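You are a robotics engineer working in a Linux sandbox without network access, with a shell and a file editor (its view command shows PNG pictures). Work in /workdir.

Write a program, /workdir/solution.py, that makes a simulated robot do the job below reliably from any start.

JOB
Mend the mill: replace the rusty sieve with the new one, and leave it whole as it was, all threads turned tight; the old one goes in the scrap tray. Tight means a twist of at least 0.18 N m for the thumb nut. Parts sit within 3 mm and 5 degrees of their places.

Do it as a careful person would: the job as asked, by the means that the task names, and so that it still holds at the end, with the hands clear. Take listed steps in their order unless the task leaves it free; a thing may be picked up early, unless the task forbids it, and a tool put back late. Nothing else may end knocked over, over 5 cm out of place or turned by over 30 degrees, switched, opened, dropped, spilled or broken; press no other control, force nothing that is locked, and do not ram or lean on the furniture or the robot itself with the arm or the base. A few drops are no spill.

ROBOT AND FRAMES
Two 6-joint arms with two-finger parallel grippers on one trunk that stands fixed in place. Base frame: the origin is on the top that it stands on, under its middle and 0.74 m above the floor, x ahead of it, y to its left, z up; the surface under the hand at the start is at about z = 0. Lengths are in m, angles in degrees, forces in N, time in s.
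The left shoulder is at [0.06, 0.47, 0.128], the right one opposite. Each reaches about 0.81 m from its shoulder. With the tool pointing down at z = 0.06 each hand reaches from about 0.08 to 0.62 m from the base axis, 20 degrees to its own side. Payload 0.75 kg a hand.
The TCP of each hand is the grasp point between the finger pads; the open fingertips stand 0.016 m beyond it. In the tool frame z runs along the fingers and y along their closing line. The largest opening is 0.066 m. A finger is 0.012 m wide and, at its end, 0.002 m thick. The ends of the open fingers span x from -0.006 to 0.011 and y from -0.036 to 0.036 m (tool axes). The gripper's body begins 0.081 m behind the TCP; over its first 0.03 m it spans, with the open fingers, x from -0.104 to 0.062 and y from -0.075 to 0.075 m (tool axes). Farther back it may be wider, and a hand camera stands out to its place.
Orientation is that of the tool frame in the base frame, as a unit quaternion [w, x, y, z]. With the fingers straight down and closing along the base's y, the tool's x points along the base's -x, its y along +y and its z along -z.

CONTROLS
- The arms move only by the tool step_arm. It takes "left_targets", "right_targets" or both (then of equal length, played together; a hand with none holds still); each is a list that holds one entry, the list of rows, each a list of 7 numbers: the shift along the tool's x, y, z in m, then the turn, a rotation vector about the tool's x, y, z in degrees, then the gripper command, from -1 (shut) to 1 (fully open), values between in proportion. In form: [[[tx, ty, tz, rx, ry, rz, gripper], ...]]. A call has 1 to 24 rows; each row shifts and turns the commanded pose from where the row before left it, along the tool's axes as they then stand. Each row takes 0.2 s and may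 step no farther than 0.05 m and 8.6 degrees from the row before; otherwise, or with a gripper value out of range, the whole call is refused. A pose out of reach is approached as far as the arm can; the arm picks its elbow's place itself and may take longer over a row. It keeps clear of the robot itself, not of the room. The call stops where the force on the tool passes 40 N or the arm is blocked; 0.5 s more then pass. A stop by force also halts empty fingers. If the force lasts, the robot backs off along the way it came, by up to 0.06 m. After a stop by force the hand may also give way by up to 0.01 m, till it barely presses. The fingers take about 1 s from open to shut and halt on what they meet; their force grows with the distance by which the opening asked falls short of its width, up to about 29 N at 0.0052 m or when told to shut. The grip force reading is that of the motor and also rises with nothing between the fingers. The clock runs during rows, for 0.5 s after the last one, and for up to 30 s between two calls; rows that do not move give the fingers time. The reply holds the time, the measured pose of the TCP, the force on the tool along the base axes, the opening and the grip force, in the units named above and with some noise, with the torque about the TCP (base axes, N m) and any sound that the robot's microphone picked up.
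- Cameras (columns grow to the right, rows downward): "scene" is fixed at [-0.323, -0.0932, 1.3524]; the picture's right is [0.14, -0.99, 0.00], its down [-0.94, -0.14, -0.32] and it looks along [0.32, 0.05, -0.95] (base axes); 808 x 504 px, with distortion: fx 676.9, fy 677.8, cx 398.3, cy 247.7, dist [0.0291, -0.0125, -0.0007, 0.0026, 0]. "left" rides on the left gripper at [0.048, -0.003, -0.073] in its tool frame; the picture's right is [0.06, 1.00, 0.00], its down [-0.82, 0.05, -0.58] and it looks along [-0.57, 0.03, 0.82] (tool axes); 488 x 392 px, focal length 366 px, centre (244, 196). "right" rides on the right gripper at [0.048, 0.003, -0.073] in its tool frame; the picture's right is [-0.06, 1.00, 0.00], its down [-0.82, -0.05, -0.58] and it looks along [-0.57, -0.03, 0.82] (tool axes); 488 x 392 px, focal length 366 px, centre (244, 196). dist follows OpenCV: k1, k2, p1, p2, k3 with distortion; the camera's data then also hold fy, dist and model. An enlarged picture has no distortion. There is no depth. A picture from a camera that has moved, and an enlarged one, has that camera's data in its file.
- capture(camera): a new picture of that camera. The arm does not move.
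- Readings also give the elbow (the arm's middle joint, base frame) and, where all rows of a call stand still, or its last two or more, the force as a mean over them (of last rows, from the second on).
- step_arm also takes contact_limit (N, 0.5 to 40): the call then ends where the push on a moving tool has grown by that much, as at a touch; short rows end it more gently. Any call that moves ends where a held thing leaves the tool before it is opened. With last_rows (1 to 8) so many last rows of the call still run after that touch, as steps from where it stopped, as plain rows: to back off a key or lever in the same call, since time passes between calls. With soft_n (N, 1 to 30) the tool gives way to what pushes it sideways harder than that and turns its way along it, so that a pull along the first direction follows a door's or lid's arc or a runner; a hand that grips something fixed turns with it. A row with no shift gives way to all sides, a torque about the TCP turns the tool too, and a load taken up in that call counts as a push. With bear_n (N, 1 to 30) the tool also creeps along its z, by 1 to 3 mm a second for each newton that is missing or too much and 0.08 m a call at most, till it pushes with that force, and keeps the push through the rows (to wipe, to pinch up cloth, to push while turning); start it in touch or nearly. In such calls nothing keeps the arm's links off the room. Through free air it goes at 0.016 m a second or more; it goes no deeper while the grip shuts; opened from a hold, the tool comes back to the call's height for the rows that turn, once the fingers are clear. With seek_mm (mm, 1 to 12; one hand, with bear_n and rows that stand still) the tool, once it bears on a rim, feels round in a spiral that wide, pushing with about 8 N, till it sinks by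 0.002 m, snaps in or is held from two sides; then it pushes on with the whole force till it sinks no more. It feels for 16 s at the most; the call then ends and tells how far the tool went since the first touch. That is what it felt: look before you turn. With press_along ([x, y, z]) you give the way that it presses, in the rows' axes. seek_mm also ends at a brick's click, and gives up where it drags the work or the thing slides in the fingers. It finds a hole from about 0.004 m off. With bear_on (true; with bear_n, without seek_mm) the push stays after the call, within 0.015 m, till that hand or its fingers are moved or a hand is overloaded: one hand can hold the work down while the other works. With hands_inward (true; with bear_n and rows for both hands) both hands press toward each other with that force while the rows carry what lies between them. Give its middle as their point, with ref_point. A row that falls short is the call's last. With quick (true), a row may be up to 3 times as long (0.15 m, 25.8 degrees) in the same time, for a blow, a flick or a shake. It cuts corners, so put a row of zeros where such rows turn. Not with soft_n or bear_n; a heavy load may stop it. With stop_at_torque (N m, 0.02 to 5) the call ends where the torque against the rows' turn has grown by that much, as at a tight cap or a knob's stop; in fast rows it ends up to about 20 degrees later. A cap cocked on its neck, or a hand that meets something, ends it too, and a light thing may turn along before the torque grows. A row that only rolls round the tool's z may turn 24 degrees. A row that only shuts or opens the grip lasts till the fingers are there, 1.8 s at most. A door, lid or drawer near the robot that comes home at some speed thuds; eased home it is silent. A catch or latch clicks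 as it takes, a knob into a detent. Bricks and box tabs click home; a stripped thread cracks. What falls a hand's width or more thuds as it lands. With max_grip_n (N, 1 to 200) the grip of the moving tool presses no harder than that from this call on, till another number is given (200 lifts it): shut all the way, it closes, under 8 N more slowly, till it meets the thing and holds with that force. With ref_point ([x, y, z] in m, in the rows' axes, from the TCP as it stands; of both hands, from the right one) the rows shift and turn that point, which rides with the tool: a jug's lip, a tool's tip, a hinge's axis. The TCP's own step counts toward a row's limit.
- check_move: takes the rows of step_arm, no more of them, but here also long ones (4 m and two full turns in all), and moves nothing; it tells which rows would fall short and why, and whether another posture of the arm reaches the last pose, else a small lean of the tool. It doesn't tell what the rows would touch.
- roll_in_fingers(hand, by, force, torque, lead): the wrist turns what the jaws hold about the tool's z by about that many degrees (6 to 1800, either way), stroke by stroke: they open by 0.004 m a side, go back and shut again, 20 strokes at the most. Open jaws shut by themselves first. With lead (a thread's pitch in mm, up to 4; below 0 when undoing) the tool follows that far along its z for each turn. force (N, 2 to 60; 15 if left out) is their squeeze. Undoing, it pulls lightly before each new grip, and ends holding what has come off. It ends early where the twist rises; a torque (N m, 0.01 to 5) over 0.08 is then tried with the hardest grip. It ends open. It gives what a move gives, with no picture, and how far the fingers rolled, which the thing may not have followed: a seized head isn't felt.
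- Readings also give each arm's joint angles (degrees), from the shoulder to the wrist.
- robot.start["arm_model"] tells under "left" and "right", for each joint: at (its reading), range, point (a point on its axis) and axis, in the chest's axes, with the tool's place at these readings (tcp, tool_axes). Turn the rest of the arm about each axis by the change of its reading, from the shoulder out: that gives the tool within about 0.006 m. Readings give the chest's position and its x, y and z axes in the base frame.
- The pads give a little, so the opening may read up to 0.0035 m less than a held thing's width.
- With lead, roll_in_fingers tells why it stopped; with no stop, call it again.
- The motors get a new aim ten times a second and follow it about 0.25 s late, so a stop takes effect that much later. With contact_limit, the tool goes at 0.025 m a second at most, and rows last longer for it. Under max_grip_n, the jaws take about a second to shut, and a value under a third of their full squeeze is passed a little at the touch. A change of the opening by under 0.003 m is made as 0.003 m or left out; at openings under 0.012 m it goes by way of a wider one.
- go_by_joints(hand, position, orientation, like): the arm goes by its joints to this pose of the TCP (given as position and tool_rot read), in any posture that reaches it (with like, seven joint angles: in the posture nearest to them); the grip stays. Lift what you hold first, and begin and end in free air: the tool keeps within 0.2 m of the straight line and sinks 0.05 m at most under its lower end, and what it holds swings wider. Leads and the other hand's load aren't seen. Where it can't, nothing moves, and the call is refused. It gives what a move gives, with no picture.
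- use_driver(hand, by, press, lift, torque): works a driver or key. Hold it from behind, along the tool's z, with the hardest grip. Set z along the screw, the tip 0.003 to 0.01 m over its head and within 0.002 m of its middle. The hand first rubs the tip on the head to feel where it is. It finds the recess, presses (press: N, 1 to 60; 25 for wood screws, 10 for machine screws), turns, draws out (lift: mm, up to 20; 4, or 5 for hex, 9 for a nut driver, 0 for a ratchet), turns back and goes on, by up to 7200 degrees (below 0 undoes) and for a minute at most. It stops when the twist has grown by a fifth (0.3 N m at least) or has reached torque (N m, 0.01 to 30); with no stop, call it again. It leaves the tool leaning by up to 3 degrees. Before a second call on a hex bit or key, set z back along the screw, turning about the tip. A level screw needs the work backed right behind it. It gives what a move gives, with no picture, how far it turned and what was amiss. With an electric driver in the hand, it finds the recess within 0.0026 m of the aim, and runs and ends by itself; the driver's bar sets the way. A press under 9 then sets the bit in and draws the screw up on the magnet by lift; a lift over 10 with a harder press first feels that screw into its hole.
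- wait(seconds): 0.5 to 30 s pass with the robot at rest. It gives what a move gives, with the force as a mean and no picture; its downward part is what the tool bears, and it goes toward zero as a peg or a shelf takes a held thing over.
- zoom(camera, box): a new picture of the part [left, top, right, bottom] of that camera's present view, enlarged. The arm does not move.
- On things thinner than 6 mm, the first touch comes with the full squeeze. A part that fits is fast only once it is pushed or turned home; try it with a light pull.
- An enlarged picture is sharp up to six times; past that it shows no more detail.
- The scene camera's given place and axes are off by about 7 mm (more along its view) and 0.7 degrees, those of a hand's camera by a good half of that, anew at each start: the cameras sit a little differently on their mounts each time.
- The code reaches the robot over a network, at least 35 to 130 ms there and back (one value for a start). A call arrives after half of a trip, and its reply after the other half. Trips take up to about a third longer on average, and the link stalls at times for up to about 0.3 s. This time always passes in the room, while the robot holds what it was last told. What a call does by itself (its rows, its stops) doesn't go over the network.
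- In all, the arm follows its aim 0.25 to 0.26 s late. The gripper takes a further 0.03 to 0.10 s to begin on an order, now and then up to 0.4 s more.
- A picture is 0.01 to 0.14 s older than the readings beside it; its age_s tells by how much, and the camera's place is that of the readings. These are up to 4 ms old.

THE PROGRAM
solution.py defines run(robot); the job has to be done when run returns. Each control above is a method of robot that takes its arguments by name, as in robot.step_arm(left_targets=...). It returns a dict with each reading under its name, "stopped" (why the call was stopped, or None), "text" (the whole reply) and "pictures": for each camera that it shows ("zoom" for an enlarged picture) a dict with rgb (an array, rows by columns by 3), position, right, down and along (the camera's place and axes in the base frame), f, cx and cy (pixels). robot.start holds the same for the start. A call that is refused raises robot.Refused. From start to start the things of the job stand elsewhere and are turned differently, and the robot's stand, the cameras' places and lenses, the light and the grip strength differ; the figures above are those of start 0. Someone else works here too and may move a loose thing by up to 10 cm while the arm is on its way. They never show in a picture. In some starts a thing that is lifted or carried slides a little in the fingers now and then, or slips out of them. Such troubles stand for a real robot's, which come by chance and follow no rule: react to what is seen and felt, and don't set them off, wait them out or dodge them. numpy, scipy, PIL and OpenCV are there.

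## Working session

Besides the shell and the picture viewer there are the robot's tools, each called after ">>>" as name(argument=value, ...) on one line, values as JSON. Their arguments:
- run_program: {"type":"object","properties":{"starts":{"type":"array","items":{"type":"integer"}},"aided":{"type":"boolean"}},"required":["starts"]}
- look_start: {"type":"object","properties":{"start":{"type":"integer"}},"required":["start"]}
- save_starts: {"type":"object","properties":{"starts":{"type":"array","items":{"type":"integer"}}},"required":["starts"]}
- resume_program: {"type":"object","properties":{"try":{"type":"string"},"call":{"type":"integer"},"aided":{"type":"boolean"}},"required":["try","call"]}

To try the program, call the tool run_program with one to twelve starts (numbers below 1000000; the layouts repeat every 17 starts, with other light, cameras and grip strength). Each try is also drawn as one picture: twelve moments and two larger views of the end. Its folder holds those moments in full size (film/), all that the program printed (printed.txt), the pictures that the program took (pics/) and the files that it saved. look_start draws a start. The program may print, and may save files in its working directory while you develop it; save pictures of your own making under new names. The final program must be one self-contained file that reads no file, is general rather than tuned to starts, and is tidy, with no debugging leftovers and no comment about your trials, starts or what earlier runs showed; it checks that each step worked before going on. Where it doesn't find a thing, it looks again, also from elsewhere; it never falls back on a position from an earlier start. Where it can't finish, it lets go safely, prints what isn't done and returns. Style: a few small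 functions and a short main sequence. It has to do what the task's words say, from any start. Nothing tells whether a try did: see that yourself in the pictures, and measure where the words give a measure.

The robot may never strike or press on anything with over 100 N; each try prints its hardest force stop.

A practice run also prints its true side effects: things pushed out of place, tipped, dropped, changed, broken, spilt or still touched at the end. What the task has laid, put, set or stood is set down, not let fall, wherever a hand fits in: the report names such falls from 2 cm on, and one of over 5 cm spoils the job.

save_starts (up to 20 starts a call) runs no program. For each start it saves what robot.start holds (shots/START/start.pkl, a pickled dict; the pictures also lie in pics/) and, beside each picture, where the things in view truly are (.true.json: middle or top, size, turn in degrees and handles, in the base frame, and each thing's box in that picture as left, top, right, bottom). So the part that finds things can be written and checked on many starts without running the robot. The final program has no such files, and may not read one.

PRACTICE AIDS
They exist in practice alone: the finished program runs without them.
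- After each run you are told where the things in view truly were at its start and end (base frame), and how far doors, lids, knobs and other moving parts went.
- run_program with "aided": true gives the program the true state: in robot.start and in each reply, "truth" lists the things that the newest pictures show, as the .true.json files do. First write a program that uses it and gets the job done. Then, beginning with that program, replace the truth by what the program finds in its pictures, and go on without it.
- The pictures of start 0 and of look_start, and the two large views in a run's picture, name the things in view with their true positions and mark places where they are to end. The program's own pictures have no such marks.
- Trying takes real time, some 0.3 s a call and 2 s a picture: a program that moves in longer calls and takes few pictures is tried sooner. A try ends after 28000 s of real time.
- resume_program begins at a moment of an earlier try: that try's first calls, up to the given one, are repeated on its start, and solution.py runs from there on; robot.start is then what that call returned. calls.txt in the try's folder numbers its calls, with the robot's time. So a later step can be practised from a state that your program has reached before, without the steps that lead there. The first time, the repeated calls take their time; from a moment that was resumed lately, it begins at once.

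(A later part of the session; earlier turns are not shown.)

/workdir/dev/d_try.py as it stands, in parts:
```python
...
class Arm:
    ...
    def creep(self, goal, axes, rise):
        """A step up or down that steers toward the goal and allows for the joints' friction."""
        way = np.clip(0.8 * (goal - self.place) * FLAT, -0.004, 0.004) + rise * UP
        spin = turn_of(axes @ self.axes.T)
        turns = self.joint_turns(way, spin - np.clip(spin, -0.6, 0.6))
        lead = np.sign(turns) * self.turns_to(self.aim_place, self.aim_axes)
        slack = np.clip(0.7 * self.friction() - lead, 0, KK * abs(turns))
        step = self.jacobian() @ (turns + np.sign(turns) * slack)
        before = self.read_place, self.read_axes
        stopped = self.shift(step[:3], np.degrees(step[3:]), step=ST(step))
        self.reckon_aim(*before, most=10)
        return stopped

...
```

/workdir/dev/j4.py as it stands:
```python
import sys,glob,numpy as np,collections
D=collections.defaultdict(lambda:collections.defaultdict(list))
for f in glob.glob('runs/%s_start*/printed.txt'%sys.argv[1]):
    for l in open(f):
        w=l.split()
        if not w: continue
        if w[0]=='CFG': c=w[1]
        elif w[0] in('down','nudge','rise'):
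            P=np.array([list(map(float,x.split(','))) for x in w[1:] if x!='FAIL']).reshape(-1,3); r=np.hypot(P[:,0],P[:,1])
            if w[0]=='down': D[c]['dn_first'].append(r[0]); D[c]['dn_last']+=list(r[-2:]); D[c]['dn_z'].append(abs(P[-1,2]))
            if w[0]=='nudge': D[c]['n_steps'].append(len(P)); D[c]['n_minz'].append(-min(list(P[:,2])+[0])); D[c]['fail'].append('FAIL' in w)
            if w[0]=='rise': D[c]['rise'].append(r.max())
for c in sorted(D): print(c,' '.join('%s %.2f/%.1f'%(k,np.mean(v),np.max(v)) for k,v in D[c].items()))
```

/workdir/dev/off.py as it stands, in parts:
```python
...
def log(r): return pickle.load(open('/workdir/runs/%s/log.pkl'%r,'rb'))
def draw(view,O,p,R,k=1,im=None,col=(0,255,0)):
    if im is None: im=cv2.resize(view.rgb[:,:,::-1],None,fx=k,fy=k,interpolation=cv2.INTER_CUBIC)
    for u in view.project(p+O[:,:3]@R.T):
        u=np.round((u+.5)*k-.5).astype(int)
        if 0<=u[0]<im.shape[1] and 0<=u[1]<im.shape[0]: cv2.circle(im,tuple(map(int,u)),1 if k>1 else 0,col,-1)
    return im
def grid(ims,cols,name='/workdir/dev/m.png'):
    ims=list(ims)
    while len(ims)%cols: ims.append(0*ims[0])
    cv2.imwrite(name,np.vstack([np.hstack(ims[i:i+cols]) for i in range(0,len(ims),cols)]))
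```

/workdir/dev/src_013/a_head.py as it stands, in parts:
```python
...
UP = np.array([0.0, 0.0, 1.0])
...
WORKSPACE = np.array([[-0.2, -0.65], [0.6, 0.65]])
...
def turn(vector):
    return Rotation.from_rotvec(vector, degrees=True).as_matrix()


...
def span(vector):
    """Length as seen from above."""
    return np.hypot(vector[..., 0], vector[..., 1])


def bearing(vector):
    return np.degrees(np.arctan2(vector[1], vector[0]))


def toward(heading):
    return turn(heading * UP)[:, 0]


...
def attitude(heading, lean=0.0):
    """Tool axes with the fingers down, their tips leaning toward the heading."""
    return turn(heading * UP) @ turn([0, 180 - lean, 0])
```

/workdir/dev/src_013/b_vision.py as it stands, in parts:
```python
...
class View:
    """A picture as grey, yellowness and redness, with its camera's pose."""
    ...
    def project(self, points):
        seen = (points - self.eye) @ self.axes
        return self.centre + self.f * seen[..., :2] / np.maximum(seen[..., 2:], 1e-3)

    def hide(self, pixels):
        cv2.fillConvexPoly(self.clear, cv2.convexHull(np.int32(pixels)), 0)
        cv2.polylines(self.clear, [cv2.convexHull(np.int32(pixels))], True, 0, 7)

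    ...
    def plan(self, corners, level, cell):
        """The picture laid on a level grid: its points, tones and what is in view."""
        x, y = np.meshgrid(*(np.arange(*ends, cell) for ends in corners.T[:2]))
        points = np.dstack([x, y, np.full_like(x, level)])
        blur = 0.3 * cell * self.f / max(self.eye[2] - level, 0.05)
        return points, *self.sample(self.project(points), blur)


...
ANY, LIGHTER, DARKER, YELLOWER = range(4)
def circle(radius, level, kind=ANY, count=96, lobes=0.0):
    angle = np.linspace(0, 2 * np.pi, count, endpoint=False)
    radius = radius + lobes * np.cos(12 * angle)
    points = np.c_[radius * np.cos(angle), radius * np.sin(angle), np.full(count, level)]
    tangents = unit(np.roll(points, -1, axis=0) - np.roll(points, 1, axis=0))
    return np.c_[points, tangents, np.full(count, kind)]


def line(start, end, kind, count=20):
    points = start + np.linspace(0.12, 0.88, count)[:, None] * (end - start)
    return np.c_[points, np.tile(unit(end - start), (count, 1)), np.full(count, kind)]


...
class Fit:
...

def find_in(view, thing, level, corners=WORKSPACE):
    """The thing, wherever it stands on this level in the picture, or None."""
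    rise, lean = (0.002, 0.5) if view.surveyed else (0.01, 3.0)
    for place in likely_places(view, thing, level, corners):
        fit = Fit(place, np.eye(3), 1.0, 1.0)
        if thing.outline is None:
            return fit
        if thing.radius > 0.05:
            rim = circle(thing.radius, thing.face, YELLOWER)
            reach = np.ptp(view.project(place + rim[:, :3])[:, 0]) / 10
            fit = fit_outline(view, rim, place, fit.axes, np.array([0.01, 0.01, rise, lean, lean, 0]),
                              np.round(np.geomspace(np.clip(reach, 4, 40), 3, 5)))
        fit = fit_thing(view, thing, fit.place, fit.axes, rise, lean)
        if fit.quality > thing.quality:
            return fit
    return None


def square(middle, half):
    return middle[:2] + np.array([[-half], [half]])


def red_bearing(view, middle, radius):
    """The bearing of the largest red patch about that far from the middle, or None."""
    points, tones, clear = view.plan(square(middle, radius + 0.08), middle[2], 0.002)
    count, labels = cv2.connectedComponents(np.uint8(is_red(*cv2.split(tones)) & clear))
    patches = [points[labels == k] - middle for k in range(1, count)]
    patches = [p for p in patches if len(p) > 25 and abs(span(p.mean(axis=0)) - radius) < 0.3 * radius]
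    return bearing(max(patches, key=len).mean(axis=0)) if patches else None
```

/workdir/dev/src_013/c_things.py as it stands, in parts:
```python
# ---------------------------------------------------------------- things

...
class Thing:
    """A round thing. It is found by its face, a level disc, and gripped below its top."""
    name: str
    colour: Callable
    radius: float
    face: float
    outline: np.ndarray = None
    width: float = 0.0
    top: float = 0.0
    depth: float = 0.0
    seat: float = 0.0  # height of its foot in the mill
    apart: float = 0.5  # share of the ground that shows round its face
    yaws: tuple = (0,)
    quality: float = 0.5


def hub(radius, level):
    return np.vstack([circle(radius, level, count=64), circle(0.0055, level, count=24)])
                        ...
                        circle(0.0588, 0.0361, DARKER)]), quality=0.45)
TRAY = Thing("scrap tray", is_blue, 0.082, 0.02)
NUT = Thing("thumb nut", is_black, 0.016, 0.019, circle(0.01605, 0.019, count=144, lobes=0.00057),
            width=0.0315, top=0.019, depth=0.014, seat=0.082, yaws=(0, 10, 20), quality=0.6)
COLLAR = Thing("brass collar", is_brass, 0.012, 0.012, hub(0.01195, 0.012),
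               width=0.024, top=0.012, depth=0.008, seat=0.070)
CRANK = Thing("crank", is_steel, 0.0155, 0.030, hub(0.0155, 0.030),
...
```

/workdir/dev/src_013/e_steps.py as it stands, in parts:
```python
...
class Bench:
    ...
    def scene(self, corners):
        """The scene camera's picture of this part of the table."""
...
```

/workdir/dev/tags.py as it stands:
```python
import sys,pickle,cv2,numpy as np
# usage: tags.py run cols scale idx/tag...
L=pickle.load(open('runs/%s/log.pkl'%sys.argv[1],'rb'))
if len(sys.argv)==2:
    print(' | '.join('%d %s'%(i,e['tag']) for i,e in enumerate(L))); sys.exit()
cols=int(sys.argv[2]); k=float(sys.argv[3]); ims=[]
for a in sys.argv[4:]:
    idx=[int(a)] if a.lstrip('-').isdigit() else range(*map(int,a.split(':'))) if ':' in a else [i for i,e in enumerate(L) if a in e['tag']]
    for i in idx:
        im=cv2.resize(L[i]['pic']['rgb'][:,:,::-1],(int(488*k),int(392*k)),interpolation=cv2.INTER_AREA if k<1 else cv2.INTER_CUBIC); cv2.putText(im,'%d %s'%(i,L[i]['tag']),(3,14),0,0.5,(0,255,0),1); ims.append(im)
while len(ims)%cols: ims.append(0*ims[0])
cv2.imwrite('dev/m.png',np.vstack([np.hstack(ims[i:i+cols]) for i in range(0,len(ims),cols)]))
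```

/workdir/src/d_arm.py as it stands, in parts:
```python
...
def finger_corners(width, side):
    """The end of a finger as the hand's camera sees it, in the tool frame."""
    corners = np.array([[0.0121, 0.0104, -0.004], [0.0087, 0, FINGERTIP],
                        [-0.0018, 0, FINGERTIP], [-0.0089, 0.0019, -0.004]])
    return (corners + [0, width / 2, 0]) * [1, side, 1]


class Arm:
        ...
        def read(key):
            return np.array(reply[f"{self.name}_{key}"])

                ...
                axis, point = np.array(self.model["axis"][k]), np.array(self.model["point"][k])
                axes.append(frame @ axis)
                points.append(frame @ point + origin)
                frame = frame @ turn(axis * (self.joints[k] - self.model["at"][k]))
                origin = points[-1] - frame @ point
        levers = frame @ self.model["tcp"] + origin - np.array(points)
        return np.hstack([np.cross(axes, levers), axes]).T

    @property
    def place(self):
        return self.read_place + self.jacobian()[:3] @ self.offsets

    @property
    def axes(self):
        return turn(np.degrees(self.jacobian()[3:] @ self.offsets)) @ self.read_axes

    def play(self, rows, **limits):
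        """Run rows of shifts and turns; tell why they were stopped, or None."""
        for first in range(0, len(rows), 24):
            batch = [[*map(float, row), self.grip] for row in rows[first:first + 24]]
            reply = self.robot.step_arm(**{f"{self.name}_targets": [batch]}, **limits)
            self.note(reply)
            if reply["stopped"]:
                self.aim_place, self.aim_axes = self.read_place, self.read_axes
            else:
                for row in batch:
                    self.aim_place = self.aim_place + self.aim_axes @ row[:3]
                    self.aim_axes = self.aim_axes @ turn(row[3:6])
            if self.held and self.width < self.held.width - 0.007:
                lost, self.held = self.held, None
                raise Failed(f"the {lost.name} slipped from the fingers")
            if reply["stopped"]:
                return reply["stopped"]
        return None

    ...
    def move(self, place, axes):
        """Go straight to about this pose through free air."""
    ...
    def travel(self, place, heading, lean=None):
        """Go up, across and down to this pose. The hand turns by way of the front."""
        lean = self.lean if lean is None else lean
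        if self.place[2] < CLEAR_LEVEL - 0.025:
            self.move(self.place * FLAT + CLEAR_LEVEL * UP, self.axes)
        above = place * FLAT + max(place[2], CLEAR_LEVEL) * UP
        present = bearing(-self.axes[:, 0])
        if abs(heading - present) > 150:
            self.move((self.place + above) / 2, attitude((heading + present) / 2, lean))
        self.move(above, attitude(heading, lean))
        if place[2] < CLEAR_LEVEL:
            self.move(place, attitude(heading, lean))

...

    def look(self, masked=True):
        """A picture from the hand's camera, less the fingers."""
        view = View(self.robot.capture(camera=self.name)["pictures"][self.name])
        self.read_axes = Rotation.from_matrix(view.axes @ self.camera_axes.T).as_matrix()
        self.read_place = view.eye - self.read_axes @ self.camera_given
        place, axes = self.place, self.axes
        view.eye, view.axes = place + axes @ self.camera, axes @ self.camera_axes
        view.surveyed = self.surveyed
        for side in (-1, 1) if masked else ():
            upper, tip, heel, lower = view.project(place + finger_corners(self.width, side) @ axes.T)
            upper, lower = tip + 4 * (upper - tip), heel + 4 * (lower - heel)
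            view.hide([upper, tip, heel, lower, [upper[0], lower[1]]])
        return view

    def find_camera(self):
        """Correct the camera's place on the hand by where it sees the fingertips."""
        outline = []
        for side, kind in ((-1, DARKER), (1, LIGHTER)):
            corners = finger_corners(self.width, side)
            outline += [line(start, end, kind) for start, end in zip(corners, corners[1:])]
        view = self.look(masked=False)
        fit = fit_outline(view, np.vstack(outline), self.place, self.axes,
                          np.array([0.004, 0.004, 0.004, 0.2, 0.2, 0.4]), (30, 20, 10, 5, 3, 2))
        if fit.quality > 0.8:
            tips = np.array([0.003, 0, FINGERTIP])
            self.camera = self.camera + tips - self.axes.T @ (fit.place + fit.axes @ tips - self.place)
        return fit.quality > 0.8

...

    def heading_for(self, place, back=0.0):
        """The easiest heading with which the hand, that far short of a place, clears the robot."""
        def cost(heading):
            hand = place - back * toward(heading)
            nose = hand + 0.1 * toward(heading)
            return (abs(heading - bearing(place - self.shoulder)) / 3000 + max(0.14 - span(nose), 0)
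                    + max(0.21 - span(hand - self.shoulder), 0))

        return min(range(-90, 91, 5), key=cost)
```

```bash
cd /workdir && python3 dev/j4.py 017
```

```text
0 dn_first 1.91/3.7 dn_last 0.79/2.0 dn_z 1.00/3.6 n_steps 4.83/15.0 n_minz 2.94/10.6 fail 0.00/0.0 rise 1.36/2.5
1 dn_first 1.05/2.3 dn_last 0.48/1.1 dn_z 0.47/0.8 n_steps 2.80/11.0 n_minz 0.84/3.3 fail 0.00/0.0 rise 0.90/1.4
2 dn_first 1.37/2.8 dn_last 0.52/1.1 dn_z 0.57/3.6 n_steps 3.17/12.0 n_minz 1.01/3.4 fail 0.00/0.0 rise 0.97/1.8
3 dn_first 1.91/4.9 dn_last 0.54/1.4 dn_z 0.74/2.3 n_steps 4.47/14.0 n_minz 2.18/4.7 fail 0.03/1.0 rise 1.04/2.1
4 dn_first 1.30/2.9 dn_last 0.54/1.7 dn_z 0.42/1.8 n_steps 3.52/9.0 n_minz 1.50/4.8 fail 0.00/0.0 rise 0.94/1.8
5 dn_first 1.31/2.2 dn_last 0.53/1.2 dn_z 0.39/1.2 n_steps 3.05/9.0 n_minz 0.98/4.8 fail 0.00/0.0 rise 1.00/2.2
```

```bash
cd /workdir && sed -e 's/KK \* abs/1.5 * abs/' -e 's/step=ST(step)/step=0.005/' dev/d_try.py > src/d_arm.py && python3 - <<'EOF'
import json,glob
for s in range(17):
    t=json.load(open(glob.glob('/workdir/shots/%d/pics/*scene.true.json'%s)[0]))
    t=[v for v in t.values() if isinstance(v,list)][0]; t={x['name']:x for x in t}
    print(s,*['%s %s %s'%(k[:9],[round(c,2) for c in t[k]['centre'][:2]],t[k].get('yaw')) for k in ('thumb nut','new sieve','scrap tray','food mill leaflet') if k in t], t.get('scrap tray',{}).get('size'))
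print(t['scrap tray']); print(t['new sieve'])
EOF
```

```text
0 thumb nut [0.2, 0.07] -80.0 new sieve [0.02, -0.19] -113.0 scrap tra [0.2, -0.27] -87.0 food mill [0.49, 0.03] -88.0 [0.16, 0.16, 0.022]
1 thumb nut [0.19, -0.08] 99.0 new sieve [0.28, 0.17] 75.0 scrap tra [0.04, 0.18] 86.0 [0.16, 0.16, 0.022]
2 thumb nut [0.2, 0.06] -104.0 new sieve [0.04, -0.2] -122.0 scrap tra [0.24, -0.24] -73.0 food mill [0.46, 0.04] -93.0 [0.16, 0.16, 0.022]
3 thumb nut [0.19, 0.04] -93.0 new sieve [0.01, -0.2] -96.0 scrap tra [0.21, -0.19] -79.0 food mill [0.47, 0.02] -100.0 [0.16, 0.16, 0.022]
4 thumb nut [0.21, 0.07] -88.0 new sieve [0.02, -0.24] -76.0 scrap tra [0.23, -0.24] -54.0 food mill [0.49, -0.04] -91.0 [0.16, 0.16, 0.022]
5 thumb nut [0.18, 0.06] -100.0 new sieve [0.03, -0.18] -125.0 scrap tra [0.24, -0.2] -63.0 food mill [0.47, -0.01] -89.0 [0.16, 0.16, 0.022]
6 thumb nut [0.18, 0.05] -111.0 new sieve [0.03, -0.17] -88.0 scrap tra [0.21, -0.19] -97.0 food mill [0.48, 0.07] -85.0 [0.16, 0.16, 0.022]
7 thumb nut [0.18, 0.03] -101.0 new sieve [0.02, -0.23] -75.0 scrap tra [0.21, -0.27] -94.0 food mill [0.47, 0.03] -83.0 [0.16, 0.16, 0.022]
8 thumb nut [0.19, -0.02] -94.0 new sieve [0.03, -0.2] -95.0 scrap tra [0.22, -0.24] -81.0 food mill [0.49, -0.07] -95.0 [0.16, 0.16, 0.022]
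9 thumb nut [0.19, 0.09] -83.0 new sieve [0.01, -0.18] -96.0 scrap tra [0.22, -0.24] -113.0 food mill [0.47, 0.12] -93.0 [0.16, 0.16, 0.022]
10 thumb nut [0.16, 0.04] -92.0 new sieve [0.01, -0.15] -91.0 scrap tra [0.21, -0.21] -83.0 food mill [0.45, -0.07] -97.0 [0.16, 0.16, 0.022]
11 thumb nut [0.17, 0.02] -91.0 new sieve [0.07, -0.21] -76.0 scrap tra [0.24, -0.25] -87.0 food mill [0.45, 0.03] -85.0 [0.16, 0.16, 0.022]
12 thumb nut [0.16, 0.06] -90.0 new sieve [0.12, -0.24] -119.0 scrap tra [0.33, -0.19] -96.0 food mill [0.45, 0.18] -87.0 [0.16, 0.16, 0.022]
13 thumb nut [0.23, 0.06] -80.0 new sieve [0.04, -0.17] -105.0 scrap tra [0.23, -0.26] -92.0 food mill [0.49, 0.16] -92.0 [0.16, 0.16, 0.022]
14 thumb nut [0.2, -0.12] -99.0 new sieve [-0.01, -0.27] -88.0 scrap tra [0.23, -0.34] -70.0 [0.16, 0.16, 0.022]
15 thumb nut [0.23, 0.06] -71.0 new sieve [0.03, -0.19] -108.0 scrap tra [0.24, -0.23] -97.0 food mill [0.49, -0.03] -87.0 [0.16, 0.16, 0.022]
16 thumb nut [0.22, 0.01] -77.0 new sieve [0.07, -0.26] -103.0 scrap tra [0.28, -0.25] -77.0 food mill [0.49, 0.15] -93.0 [0.16, 0.16, 0.022]
{'name': 'scrap tray', 'centre': [0.283, -0.248, 0.011], 'size': [0.16, 0.16, 0.022], 'yaw': -77.0, 'tilt': 0, 'foot_top_z': [0.0, 0.022], 'box': [458, 128, 586, 244]}
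{'name': 'new sieve', 'centre': [0.072, -0.261, 0.012], 'size': [0.113, 0.113, 0.024], 'yaw': -103.0, 'tilt': 0, 'foot_top_z': [0.0, 0.024], 'box': [552, 258, 623, 325]}
```

```bash
cd /workdir && python3 dev/tags.py 013_start1 | tr '|' '\n' | tail -32 | cut -c1-40 | tr '\n' '|'; python3 dev/tags.py 013_start1 4 0.75 -16 -15 -14 -13 -12 -11 -10 -9 -8 -7 -6 -5 -4 -3 -2 -1
```

```text
 32 unscrew right | 33 unscrew right | 34 unscrew right | 35 unscrew right | 36 unscrew right | 37 unscrew right | 38 locate right mill | 39 pick right thumb nut | 40 set_down right [ 275.  -340.    -0.3| 41 locate right mill | 42 pick right brass collar | 43 set_down right [ 255.  -650.    -0.3| 44 locate right mill | 45 knob_bearing right [194.9 -76.6  39.| 46 pick right crank | 47 set_down right [ 190.  -255.    -0.3| 48 locate left mill | 49 survey left | 50 survey left | 51 survey left | 52 survey left | 53 survey left | 54 survey left | 55 locate left scrap tray | 56 locate left mill | 57 pick left rusty sieve | 58 set_down left [ 43.6 175.8   4. ] | 59 locate left rusty sieve | 60 locate left mill | 61 locate left new sieve | 62 pick left new sieve | 63 slip_on left -75|
```

View /workdir/dev/m.png

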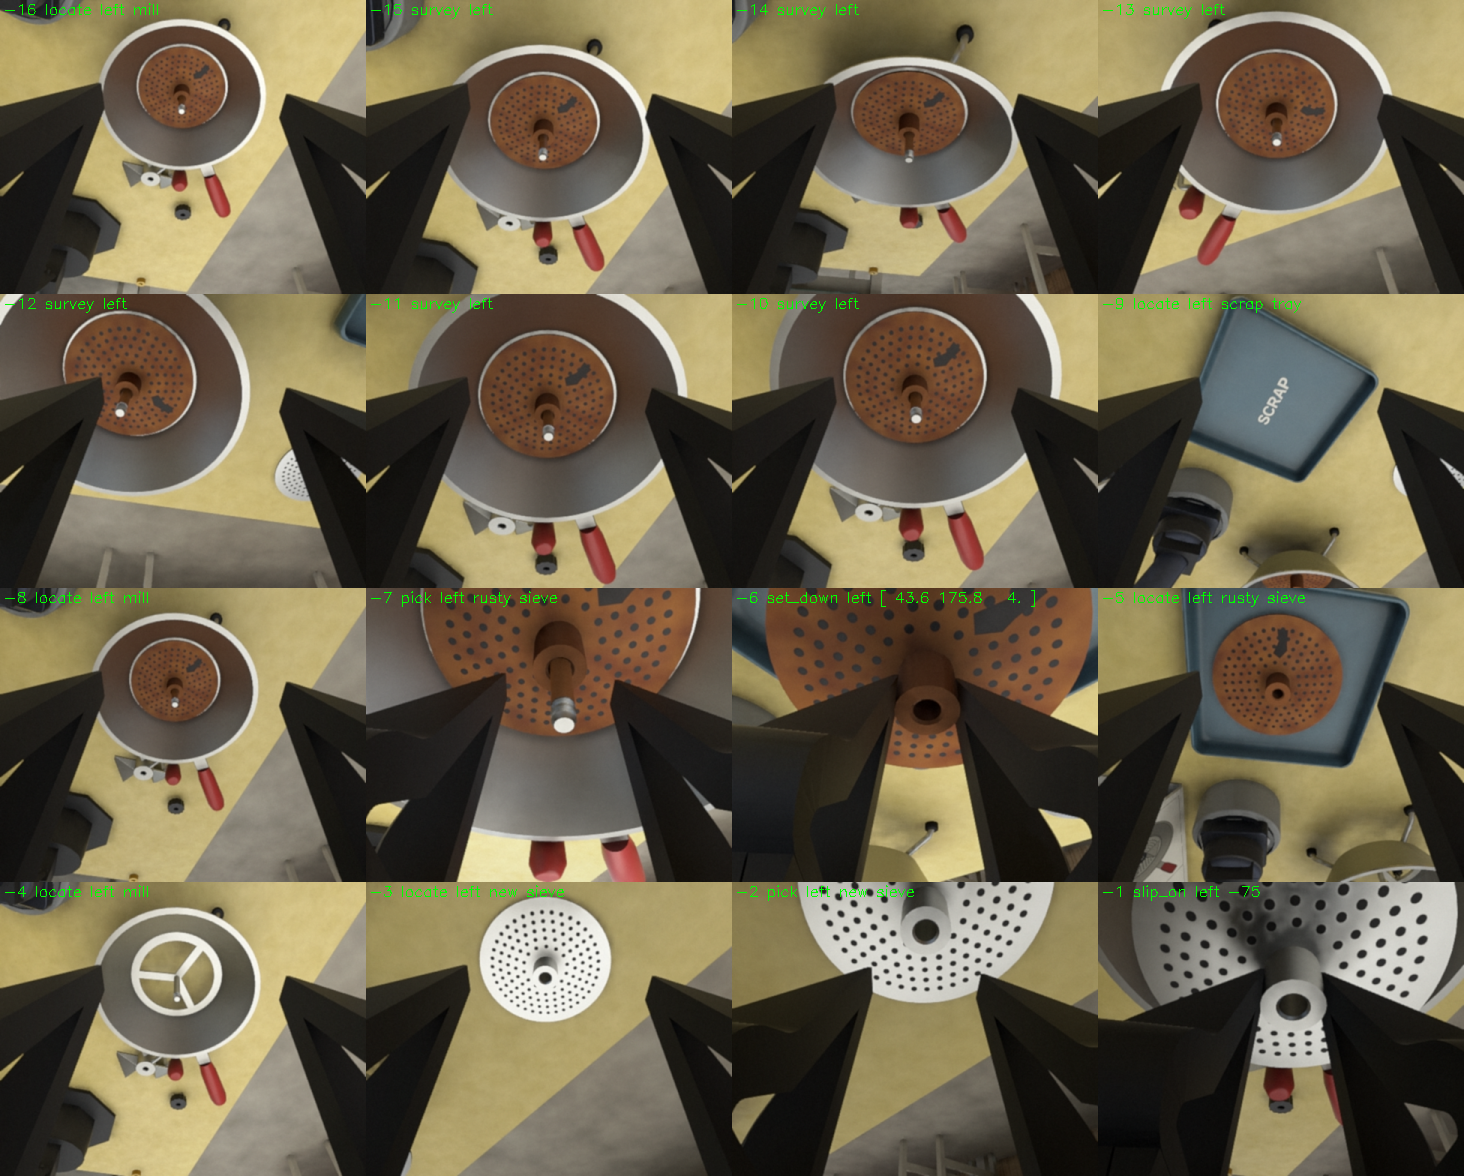

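```bash
cd /workdir && python3 - <<'EOF'
s=open('src/d_arm.py').read()
a=s.index('    def look(self'); b=s.index('    def find_camera')
s=s[:a]+'''    def look(self, masked=True):
        """A picture from the hand's camera, less the fingers."""
        view = View(self.robot.capture(camera=self.name)["pictures"][self.name])
        self.read_axes = Rotation.from_matrix(view.axes @ self.camera_axes.T).as_matrix()
        self.read_place = view.eye - self.read_axes @ self.camera_given
        place, axes = self.place, self.axes
        view.eye, view.axes = place + axes @ self.camera, axes @ self.camera_axes
        view.surveyed = self.surveyed
        for side in (-1, 1) if masked else ():
            upper, tip, heel, lower = view.project(place + finger_corners(self.width, side) @ axes.T)
            upper, lower = tip + 4 * (upper - tip), heel + 4 * (lower - heel)
            view.hide([upper, tip, heel, lower, [upper[0], lower[1]]])
        return view

    def look_past(self):
        """A picture less the fingers and what they hold."""
        view = self.look()
        if self.held:
            body = np.vstack([circle(self.held.girth, level) for level in (0, self.held.face)])[:, :3]
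            view.hide(view.project(self.place + (self.held_place + body @ self.held_axes.T) @ self.axes.T))
        return view

'''+s[b:]
a=s.index('    def heading_for')
s=s[:a]+'''    def headings(self, place):
        """The least and the greatest heading that the hand can have at a place."""
        return np.clip(bearing(place - self.shoulder) + np.array([-155, 155]), -90, 90)

    def heading_for(self, place, back=0.0):
        """The easiest heading with which the hand, that far short of a place, clears the robot."""
        def cost(heading):
            hand = place - back * toward(heading)
            nose = hand + 0.1 * toward(heading)
            return (abs(heading - bearing(place - self.shoulder)) / 3000 + max(0.14 - span(nose), 0)
                    + max(0.21 - span(hand - self.shoulder), 0))

        return min(range(-90, 91, 5), key=cost)


'''
s=s.replace('''    def play(self, rows''','''    @property
    def heading(self):
        return bearing(-self.axes[:, 0])

    def play(self, rows''').replace('''        present = bearing(-self.axes[:, 0])
        if abs(heading - present) > 150:
            self.move((self.place + above) / 2, attitude((heading + present) / 2, lean))
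''','''        if abs(heading - self.heading) > 150:
            self.move((self.place + above) / 2, attitude((heading + self.heading) / 2, lean))
''')
open('src/d_arm.py','w').write(s)

s=open('src/c_things.py').read()
s=s.replace('''    quality: float = 0.5

''','''    quality: float = 0.5
    girth: float = 0.057  # radius of its widest round part

''',1)
s=s.replace('yaws=(0, 10, 20), quality=0.6)','yaws=(0, 10, 20), quality=0.6, girth=0.017)').replace('seat=0.070)','seat=0.070, girth=0.013)')
s=s.replace('TRAY = Thing("scrap tray", is_blue, 0.082, 0.02)','''TRAY_CORNERS = [0.113 * toward(way) + 0.022 * UP for way in range(-45, 360, 90)]
TRAY = Thing("scrap tray", is_blue, 0.082, 0.022,
             np.vstack([line(*ends, YELLOWER, 60) for ends in zip(TRAY_CORNERS, TRAY_CORNERS[1:])]),
             yaws=tuple(range(0, 90, 10)), quality=0.4)''')
open('src/c_things.py','w').write(s)
s=open('src/b_vision.py').read()
s=s.replace('''        if thing.outline is None:
            return fit
        if thing.radius > 0.05:''','''        if thing.radius > 0.05 and len(thing.yaws) == 1:''')
open('src/b_vision.py','w').write(s)
EOF
cat > dev/t5.py <<'EOF'
exec(open('dev/off.py').read())
import time
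for s in range(17):
    v,t=scene(s); t0=time.time(); f=find_in(v,TRAY,0.0)
    print(s,f and ((f.place+0.022*f.axes[:,2])[:2]-t['scrap tray']['centre'][:2])*1e3,f and (round(f.quality,2),round((bearing(f.axes[:,0])-t['scrap tray']['yaw']+45)%90-45,1)),round(time.time()-t0,1))
ims=[]
for r in sorted(glob.glob('runs/013_start*')):
    for i,e in enumerate(log(r[5:])):
        if 'tray' in e['tag'] or 'locate left rusty' in e['tag'] or 'locate right rusty' in e['tag']:
            v=hand(e); v.surveyed=e.get('surveyed',False); f=find_in(v,TRAY,0.0); print(r,i,e['tag'],f and (f.place*1e3,f.quality,f.seen))
            if f and e['h']!='scene': ims.append(draw(v,TRAY.outline,f.place,f.axes,1.5))
grid(ims,2)
EOF
python3 dev/t5.py
```

```text
0 [ 26.19 -15.84] (np.float64(0.82), np.float64(-0.8)) 0.2
1 [15.86 -0.93] (np.float64(0.95), np.float64(-1.4)) 0.2
2 [ 1.11 -5.41] (np.float64(0.88), np.float64(-0.6)) 0.2
3 [-12.44   7.24] (np.float64(0.91), np.float64(-0.6)) 0.2
4 [ 7.02 24.61] (np.float64(0.92), np.float64(0.2)) 0.2
5 [-4.21 18.86] (np.float64(0.85), np.float64(0.4)) 0.2
6 [-1.62  3.09] (np.float64(0.93), np.float64(-0.0)) 0.2
7 [5.42 4.5 ] (np.float64(1.0), np.float64(0.2)) 0.2
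8 [8.96 7.85] (np.float64(0.85), np.float64(0.4)) 0.2
9 None None 0.2
10 [-6.27 15.54] (np.float64(0.96), np.float64(-0.1)) 0.2
11 [-5.56 -6.89] (np.float64(1.0), np.float64(-0.2)) 0.2
12 [1.87 2.49] (np.float64(0.93), np.float64(-0.5)) 0.2
13 [ 7.41 -1.47] (np.float64(0.87), np.float64(0.7)) 0.2
14 [-22.39  -4.55] (np.float64(0.9), np.float64(0.5)) 0.2
15 [-15.75  17.49] (np.float64(0.41), np.float64(1.0)) 0.2
16 [-2.03  2.77] (np.float64(0.94), np.float64(1.0)) 0.2
runs/013_start0 4 search scrap tray (array([ 229.87, -285.63,   19.66]), np.float64(0.825), np.float64(1.0))
runs/013_start1 4 search scrap tray (array([ 60.42, 172.35,  18.08]), np.float64(0.9916666666666667), np.float64(1.0))
runs/013_start1 55 locate left scrap tray (array([ 47.95, 175.38,  -0.25]), np.float64(0.7320574162679426), np.float64(0.8708333333333333))
runs/013_start1 59 locate left rusty sieve None
runs/013_start14 4 search scrap tray (array([ 204.87, -351.85,   13.68]), np.float64(0.9666666666666667), np.float64(1.0))
runs/013_start2 4 search scrap tray (array([ 247.24, -252.35,    4.26]), np.float64(0.9458333333333333), np.float64(1.0))
runs/013_start8 4 search scrap tray (array([ 229.83, -230.84,    4.49]), np.float64(0.9625), np.float64(1.0))
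runs/013_start9 4 search scrap tray (array([ 209.61, -286.01,    3.73]), np.float64(0.4083333333333333), np.float64(1.0))
```

View /workdir/dev/m.png

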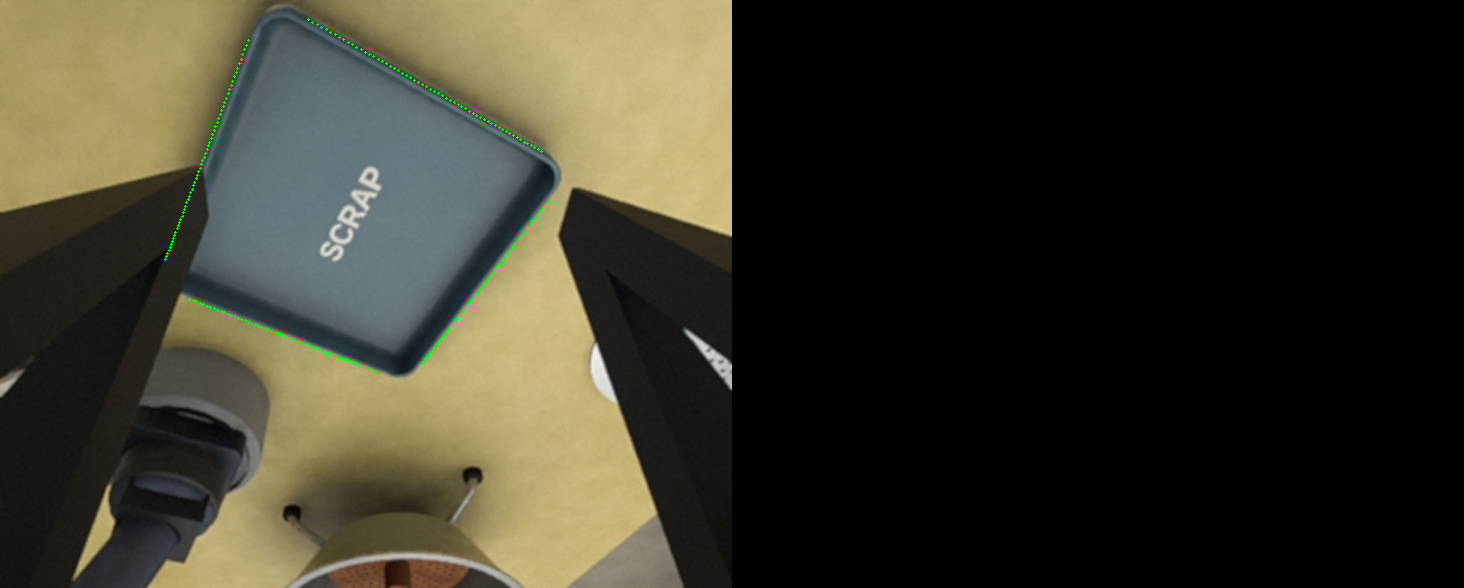

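```bash
cd /workdir && python3 - <<'EOF'
s=open('src/c_things.py').read()
a=s.index('TRAY_CORNERS ='); b=s.index('NUT = Thing')
s=s[:a]+'TRAY = Thing("scrap tray", is_blue, 0.081, 0.02)\n'+s[b:]
open('src/c_things.py','w').write(s)
s=open('src/b_vision.py').read()
s=s.replace("if thing.radius > 0.05 and len(thing.yaws) == 1:","if thing.radius > 0.05:")
s=s.replace('''def find_in(view, thing, level, corners=WORKSPACE):
    """The thing, wherever it stands on this level in the picture, or None."""
''','''def patches(view, colour, level, corners):
    """The points of each patch of this colour on a level, the largest first."""
    points, tones, clear = view.plan(corners, level, 0.002)
    labels = cv2.connectedComponents(np.uint8(colour(*cv2.split(tones)) & clear))[1]
    sizes = np.bincount(labels.ravel())
    return [points[labels == k] for k in np.argsort(-sizes) if k and sizes[k] > 25]


def find_square(view, thing, level, corners):
    for patch in patches(view, thing.colour, level + thing.face, corners):
        middle, sides, yaw = cv2.minAreaRect(np.float32(patch[:, :2]))
        if np.allclose(sides, 2 * thing.radius, atol=0.018):
            return Fit(np.r_[middle, level], turn(yaw * UP), 1.0, 1.0)
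    return None


def find_in(view, thing, level, corners=WORKSPACE):
    """The thing, wherever it stands on this level in the picture, or None."""
    if thing.outline is None:
        return find_square(view, thing, level, corners)
''')
a=s.index('def red_bearing'); b=s.index('# ---------------------------------------------------------------- things') if '-- things' in s else len(s)
s=s[:a]+'''def red_bearing(view, middle, radius, least):
    """The bearing of a red patch of the least size about that far from the middle, or None."""
    for patch in patches(view, is_red, middle[2], square(middle, radius + 0.08)):
        way = patch.mean(axis=0) - middle
        if len(patch) > least and abs(span(way) - radius) < 0.3 * radius:
            return bearing(way)
    return None


'''+s[b:]
open('src/b_vision.py','w').write(s)
EOF
sed -i 's/if f and e\[.h.\]!=.scene.: ims.*/pass/; /^grid/d' dev/t5.py; cat >> dev/t5.py <<'EOF'
import re
for r in sorted(glob.glob('runs/013_start*')):
    for i,e in enumerate(log(r[5:])):
        if 'knob' in e['tag']:
            foot=np.array(list(map(float,re.findall(r'-?\d+\.\d*',e['tag']))))/1e3; v=hand(e)
            t={t['name']:t for t in e['truth']}['paddle crank']
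            for h in (0.07,0.08,0.09):
              m=foot+h*UP
              print(r,i,h,t['yaw'],[(len(p),round(span(p.mean(0)-m)*1e3),round(bearing(p.mean(0)-m),1)) for p in patches(v,is_red,m[2],square(m,0.11))])
EOF
python3 dev/t5.py | sed 's/np.float64//g'
```

```text
0 [ 33.5  -18.67] (1.0, (-0.1)) 0.0
1 [12.51  3.59] (1.0, (-1.2)) 0.0
2 [ 5.06 -7.65] (1.0, (-0.7)) 0.0
3 [-5.99  5.46] (1.0, (-0.7)) 0.0
4 [10.54 21.2 ] (1.0, (0.2)) 0.0
5 [ 0.75 14.73] (1.0, (0.6)) 0.0
6 [ 3.97 -1.25] (1.0, (-0.1)) 0.0
7 [12.14  6.12] (1.0, (0.2)) 0.0
8 [13.19  5.86] (1.0, (0.5)) 0.0
9 [  5.37 -17.85] (1.0, (0.1)) 0.0
10 [-2.29 11.97] (1.0, (-0.3)) 0.0
11 [-2.91 -7.09] (1.0, (-0.4)) 0.0
12 [ 9.59 -2.85] (1.0, (-0.0)) 0.0
13 [13.04 -8.52] (1.0, (0.4)) 0.0
14 [-16.6   -9.73] (1.0, (0.6)) 0.0
15 [-14.14  -6.71] (1.0, (-0.3)) 0.0
16 [ 8.06 -6.24] (1.0, (1.0)) 0.0
runs/013_start0 4 search scrap tray (array([ 236.1 , -287.84,    0.  ]), 1.0, 1.0)
runs/013_start1 4 search scrap tray (array([ 55.86, 179.51,   0.  ]), 1.0, 1.0)
runs/013_start1 55 locate left scrap tray (array([ 47.81, 175.62,   0.  ]), 1.0, 1.0)
runs/013_start1 59 locate left rusty sieve (array([ 48.95, 175.29,   0.  ]), 1.0, 1.0)
runs/013_start14 4 search scrap tray (array([ 208., -355.,    0.]), 1.0, 1.0)
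runs/013_start2 4 search scrap tray (array([ 247.61, -252.3 ,    0.  ]), 1.0, 1.0)
runs/013_start8 4 search scrap tray (array([ 229.92, -231.51,    0.  ]), 1.0, 1.0)
runs/013_start9 4 search scrap tray (array([ 224.5, -260.9,    0. ]), 1.0, 1.0)
runs/013_start0 15 0.07 -100.0 [(196, 78, (-96.9))]
runs/013_start0 15 0.08 -100.0 [(181, 70, (-99.4))]
runs/013_start0 15 0.09 -100.0 [(161, 61, (-102.7))]
runs/013_start1 14 0.07 79.0 [(210, 80, (77.5)), (26, 122, (-62.0))]
runs/013_start1 14 0.08 79.0 [(190, 71, (78.2))]
runs/013_start1 14 0.09 79.0 [(173, 61, (79.0))]
runs/013_start1 45 0.07 80.0 [(205, 80, (78.6)), (35, 122, (-61.1))]
runs/013_start1 45 0.08 80.0 [(188, 70, (79.5))]
runs/013_start1 45 0.09 80.0 [(171, 61, (80.4))]
runs/013_start14 15 0.07 -119.0 [(126, 63, (-120.6)), (118, 107, (112.8))]
runs/013_start14 15 0.08 -119.0 [(159, 104, (114.8)), (118, 67, (-119.6))]
runs/013_start14 15 0.09 -119.0 [(198, 100, (116.9)), (109, 71, (-119.0)), (29, 106, (8.2))]
runs/013_start2 15 0.07 -124.0 [(196, 77, (-118.3))]
runs/013_start2 15 0.08 -124.0 [(177, 70, (-122.3))]
runs/013_start2 15 0.09 -124.0 [(158, 63, (-127.1))]
runs/013_start2 46 0.07 -123.0 [(26, 77, (-111.1))]
runs/013_start2 46 0.08 -123.0 []
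runs/013_start2 46 0.09 -123.0 []
runs/013_start8 14 0.07 -114.0 [(136, 64, (-115.1)), (132, 108, (117.9))]
runs/013_start8 14 0.08 -114.0 [(171, 105, (119.9)), (119, 67, (-114.5))]
runs/013_start8 14 0.09 -114.0 [(212, 102, (121.9)), (110, 71, (-113.5))]
runs/013_start9 14 0.07 -103.0 [(199, 79, (-99.7))]
runs/013_start9 14 0.08 -103.0 [(181, 70, (-102.2))]
runs/013_start9 14 0.09 -103.0 [(165, 62, (-106.0))]
```

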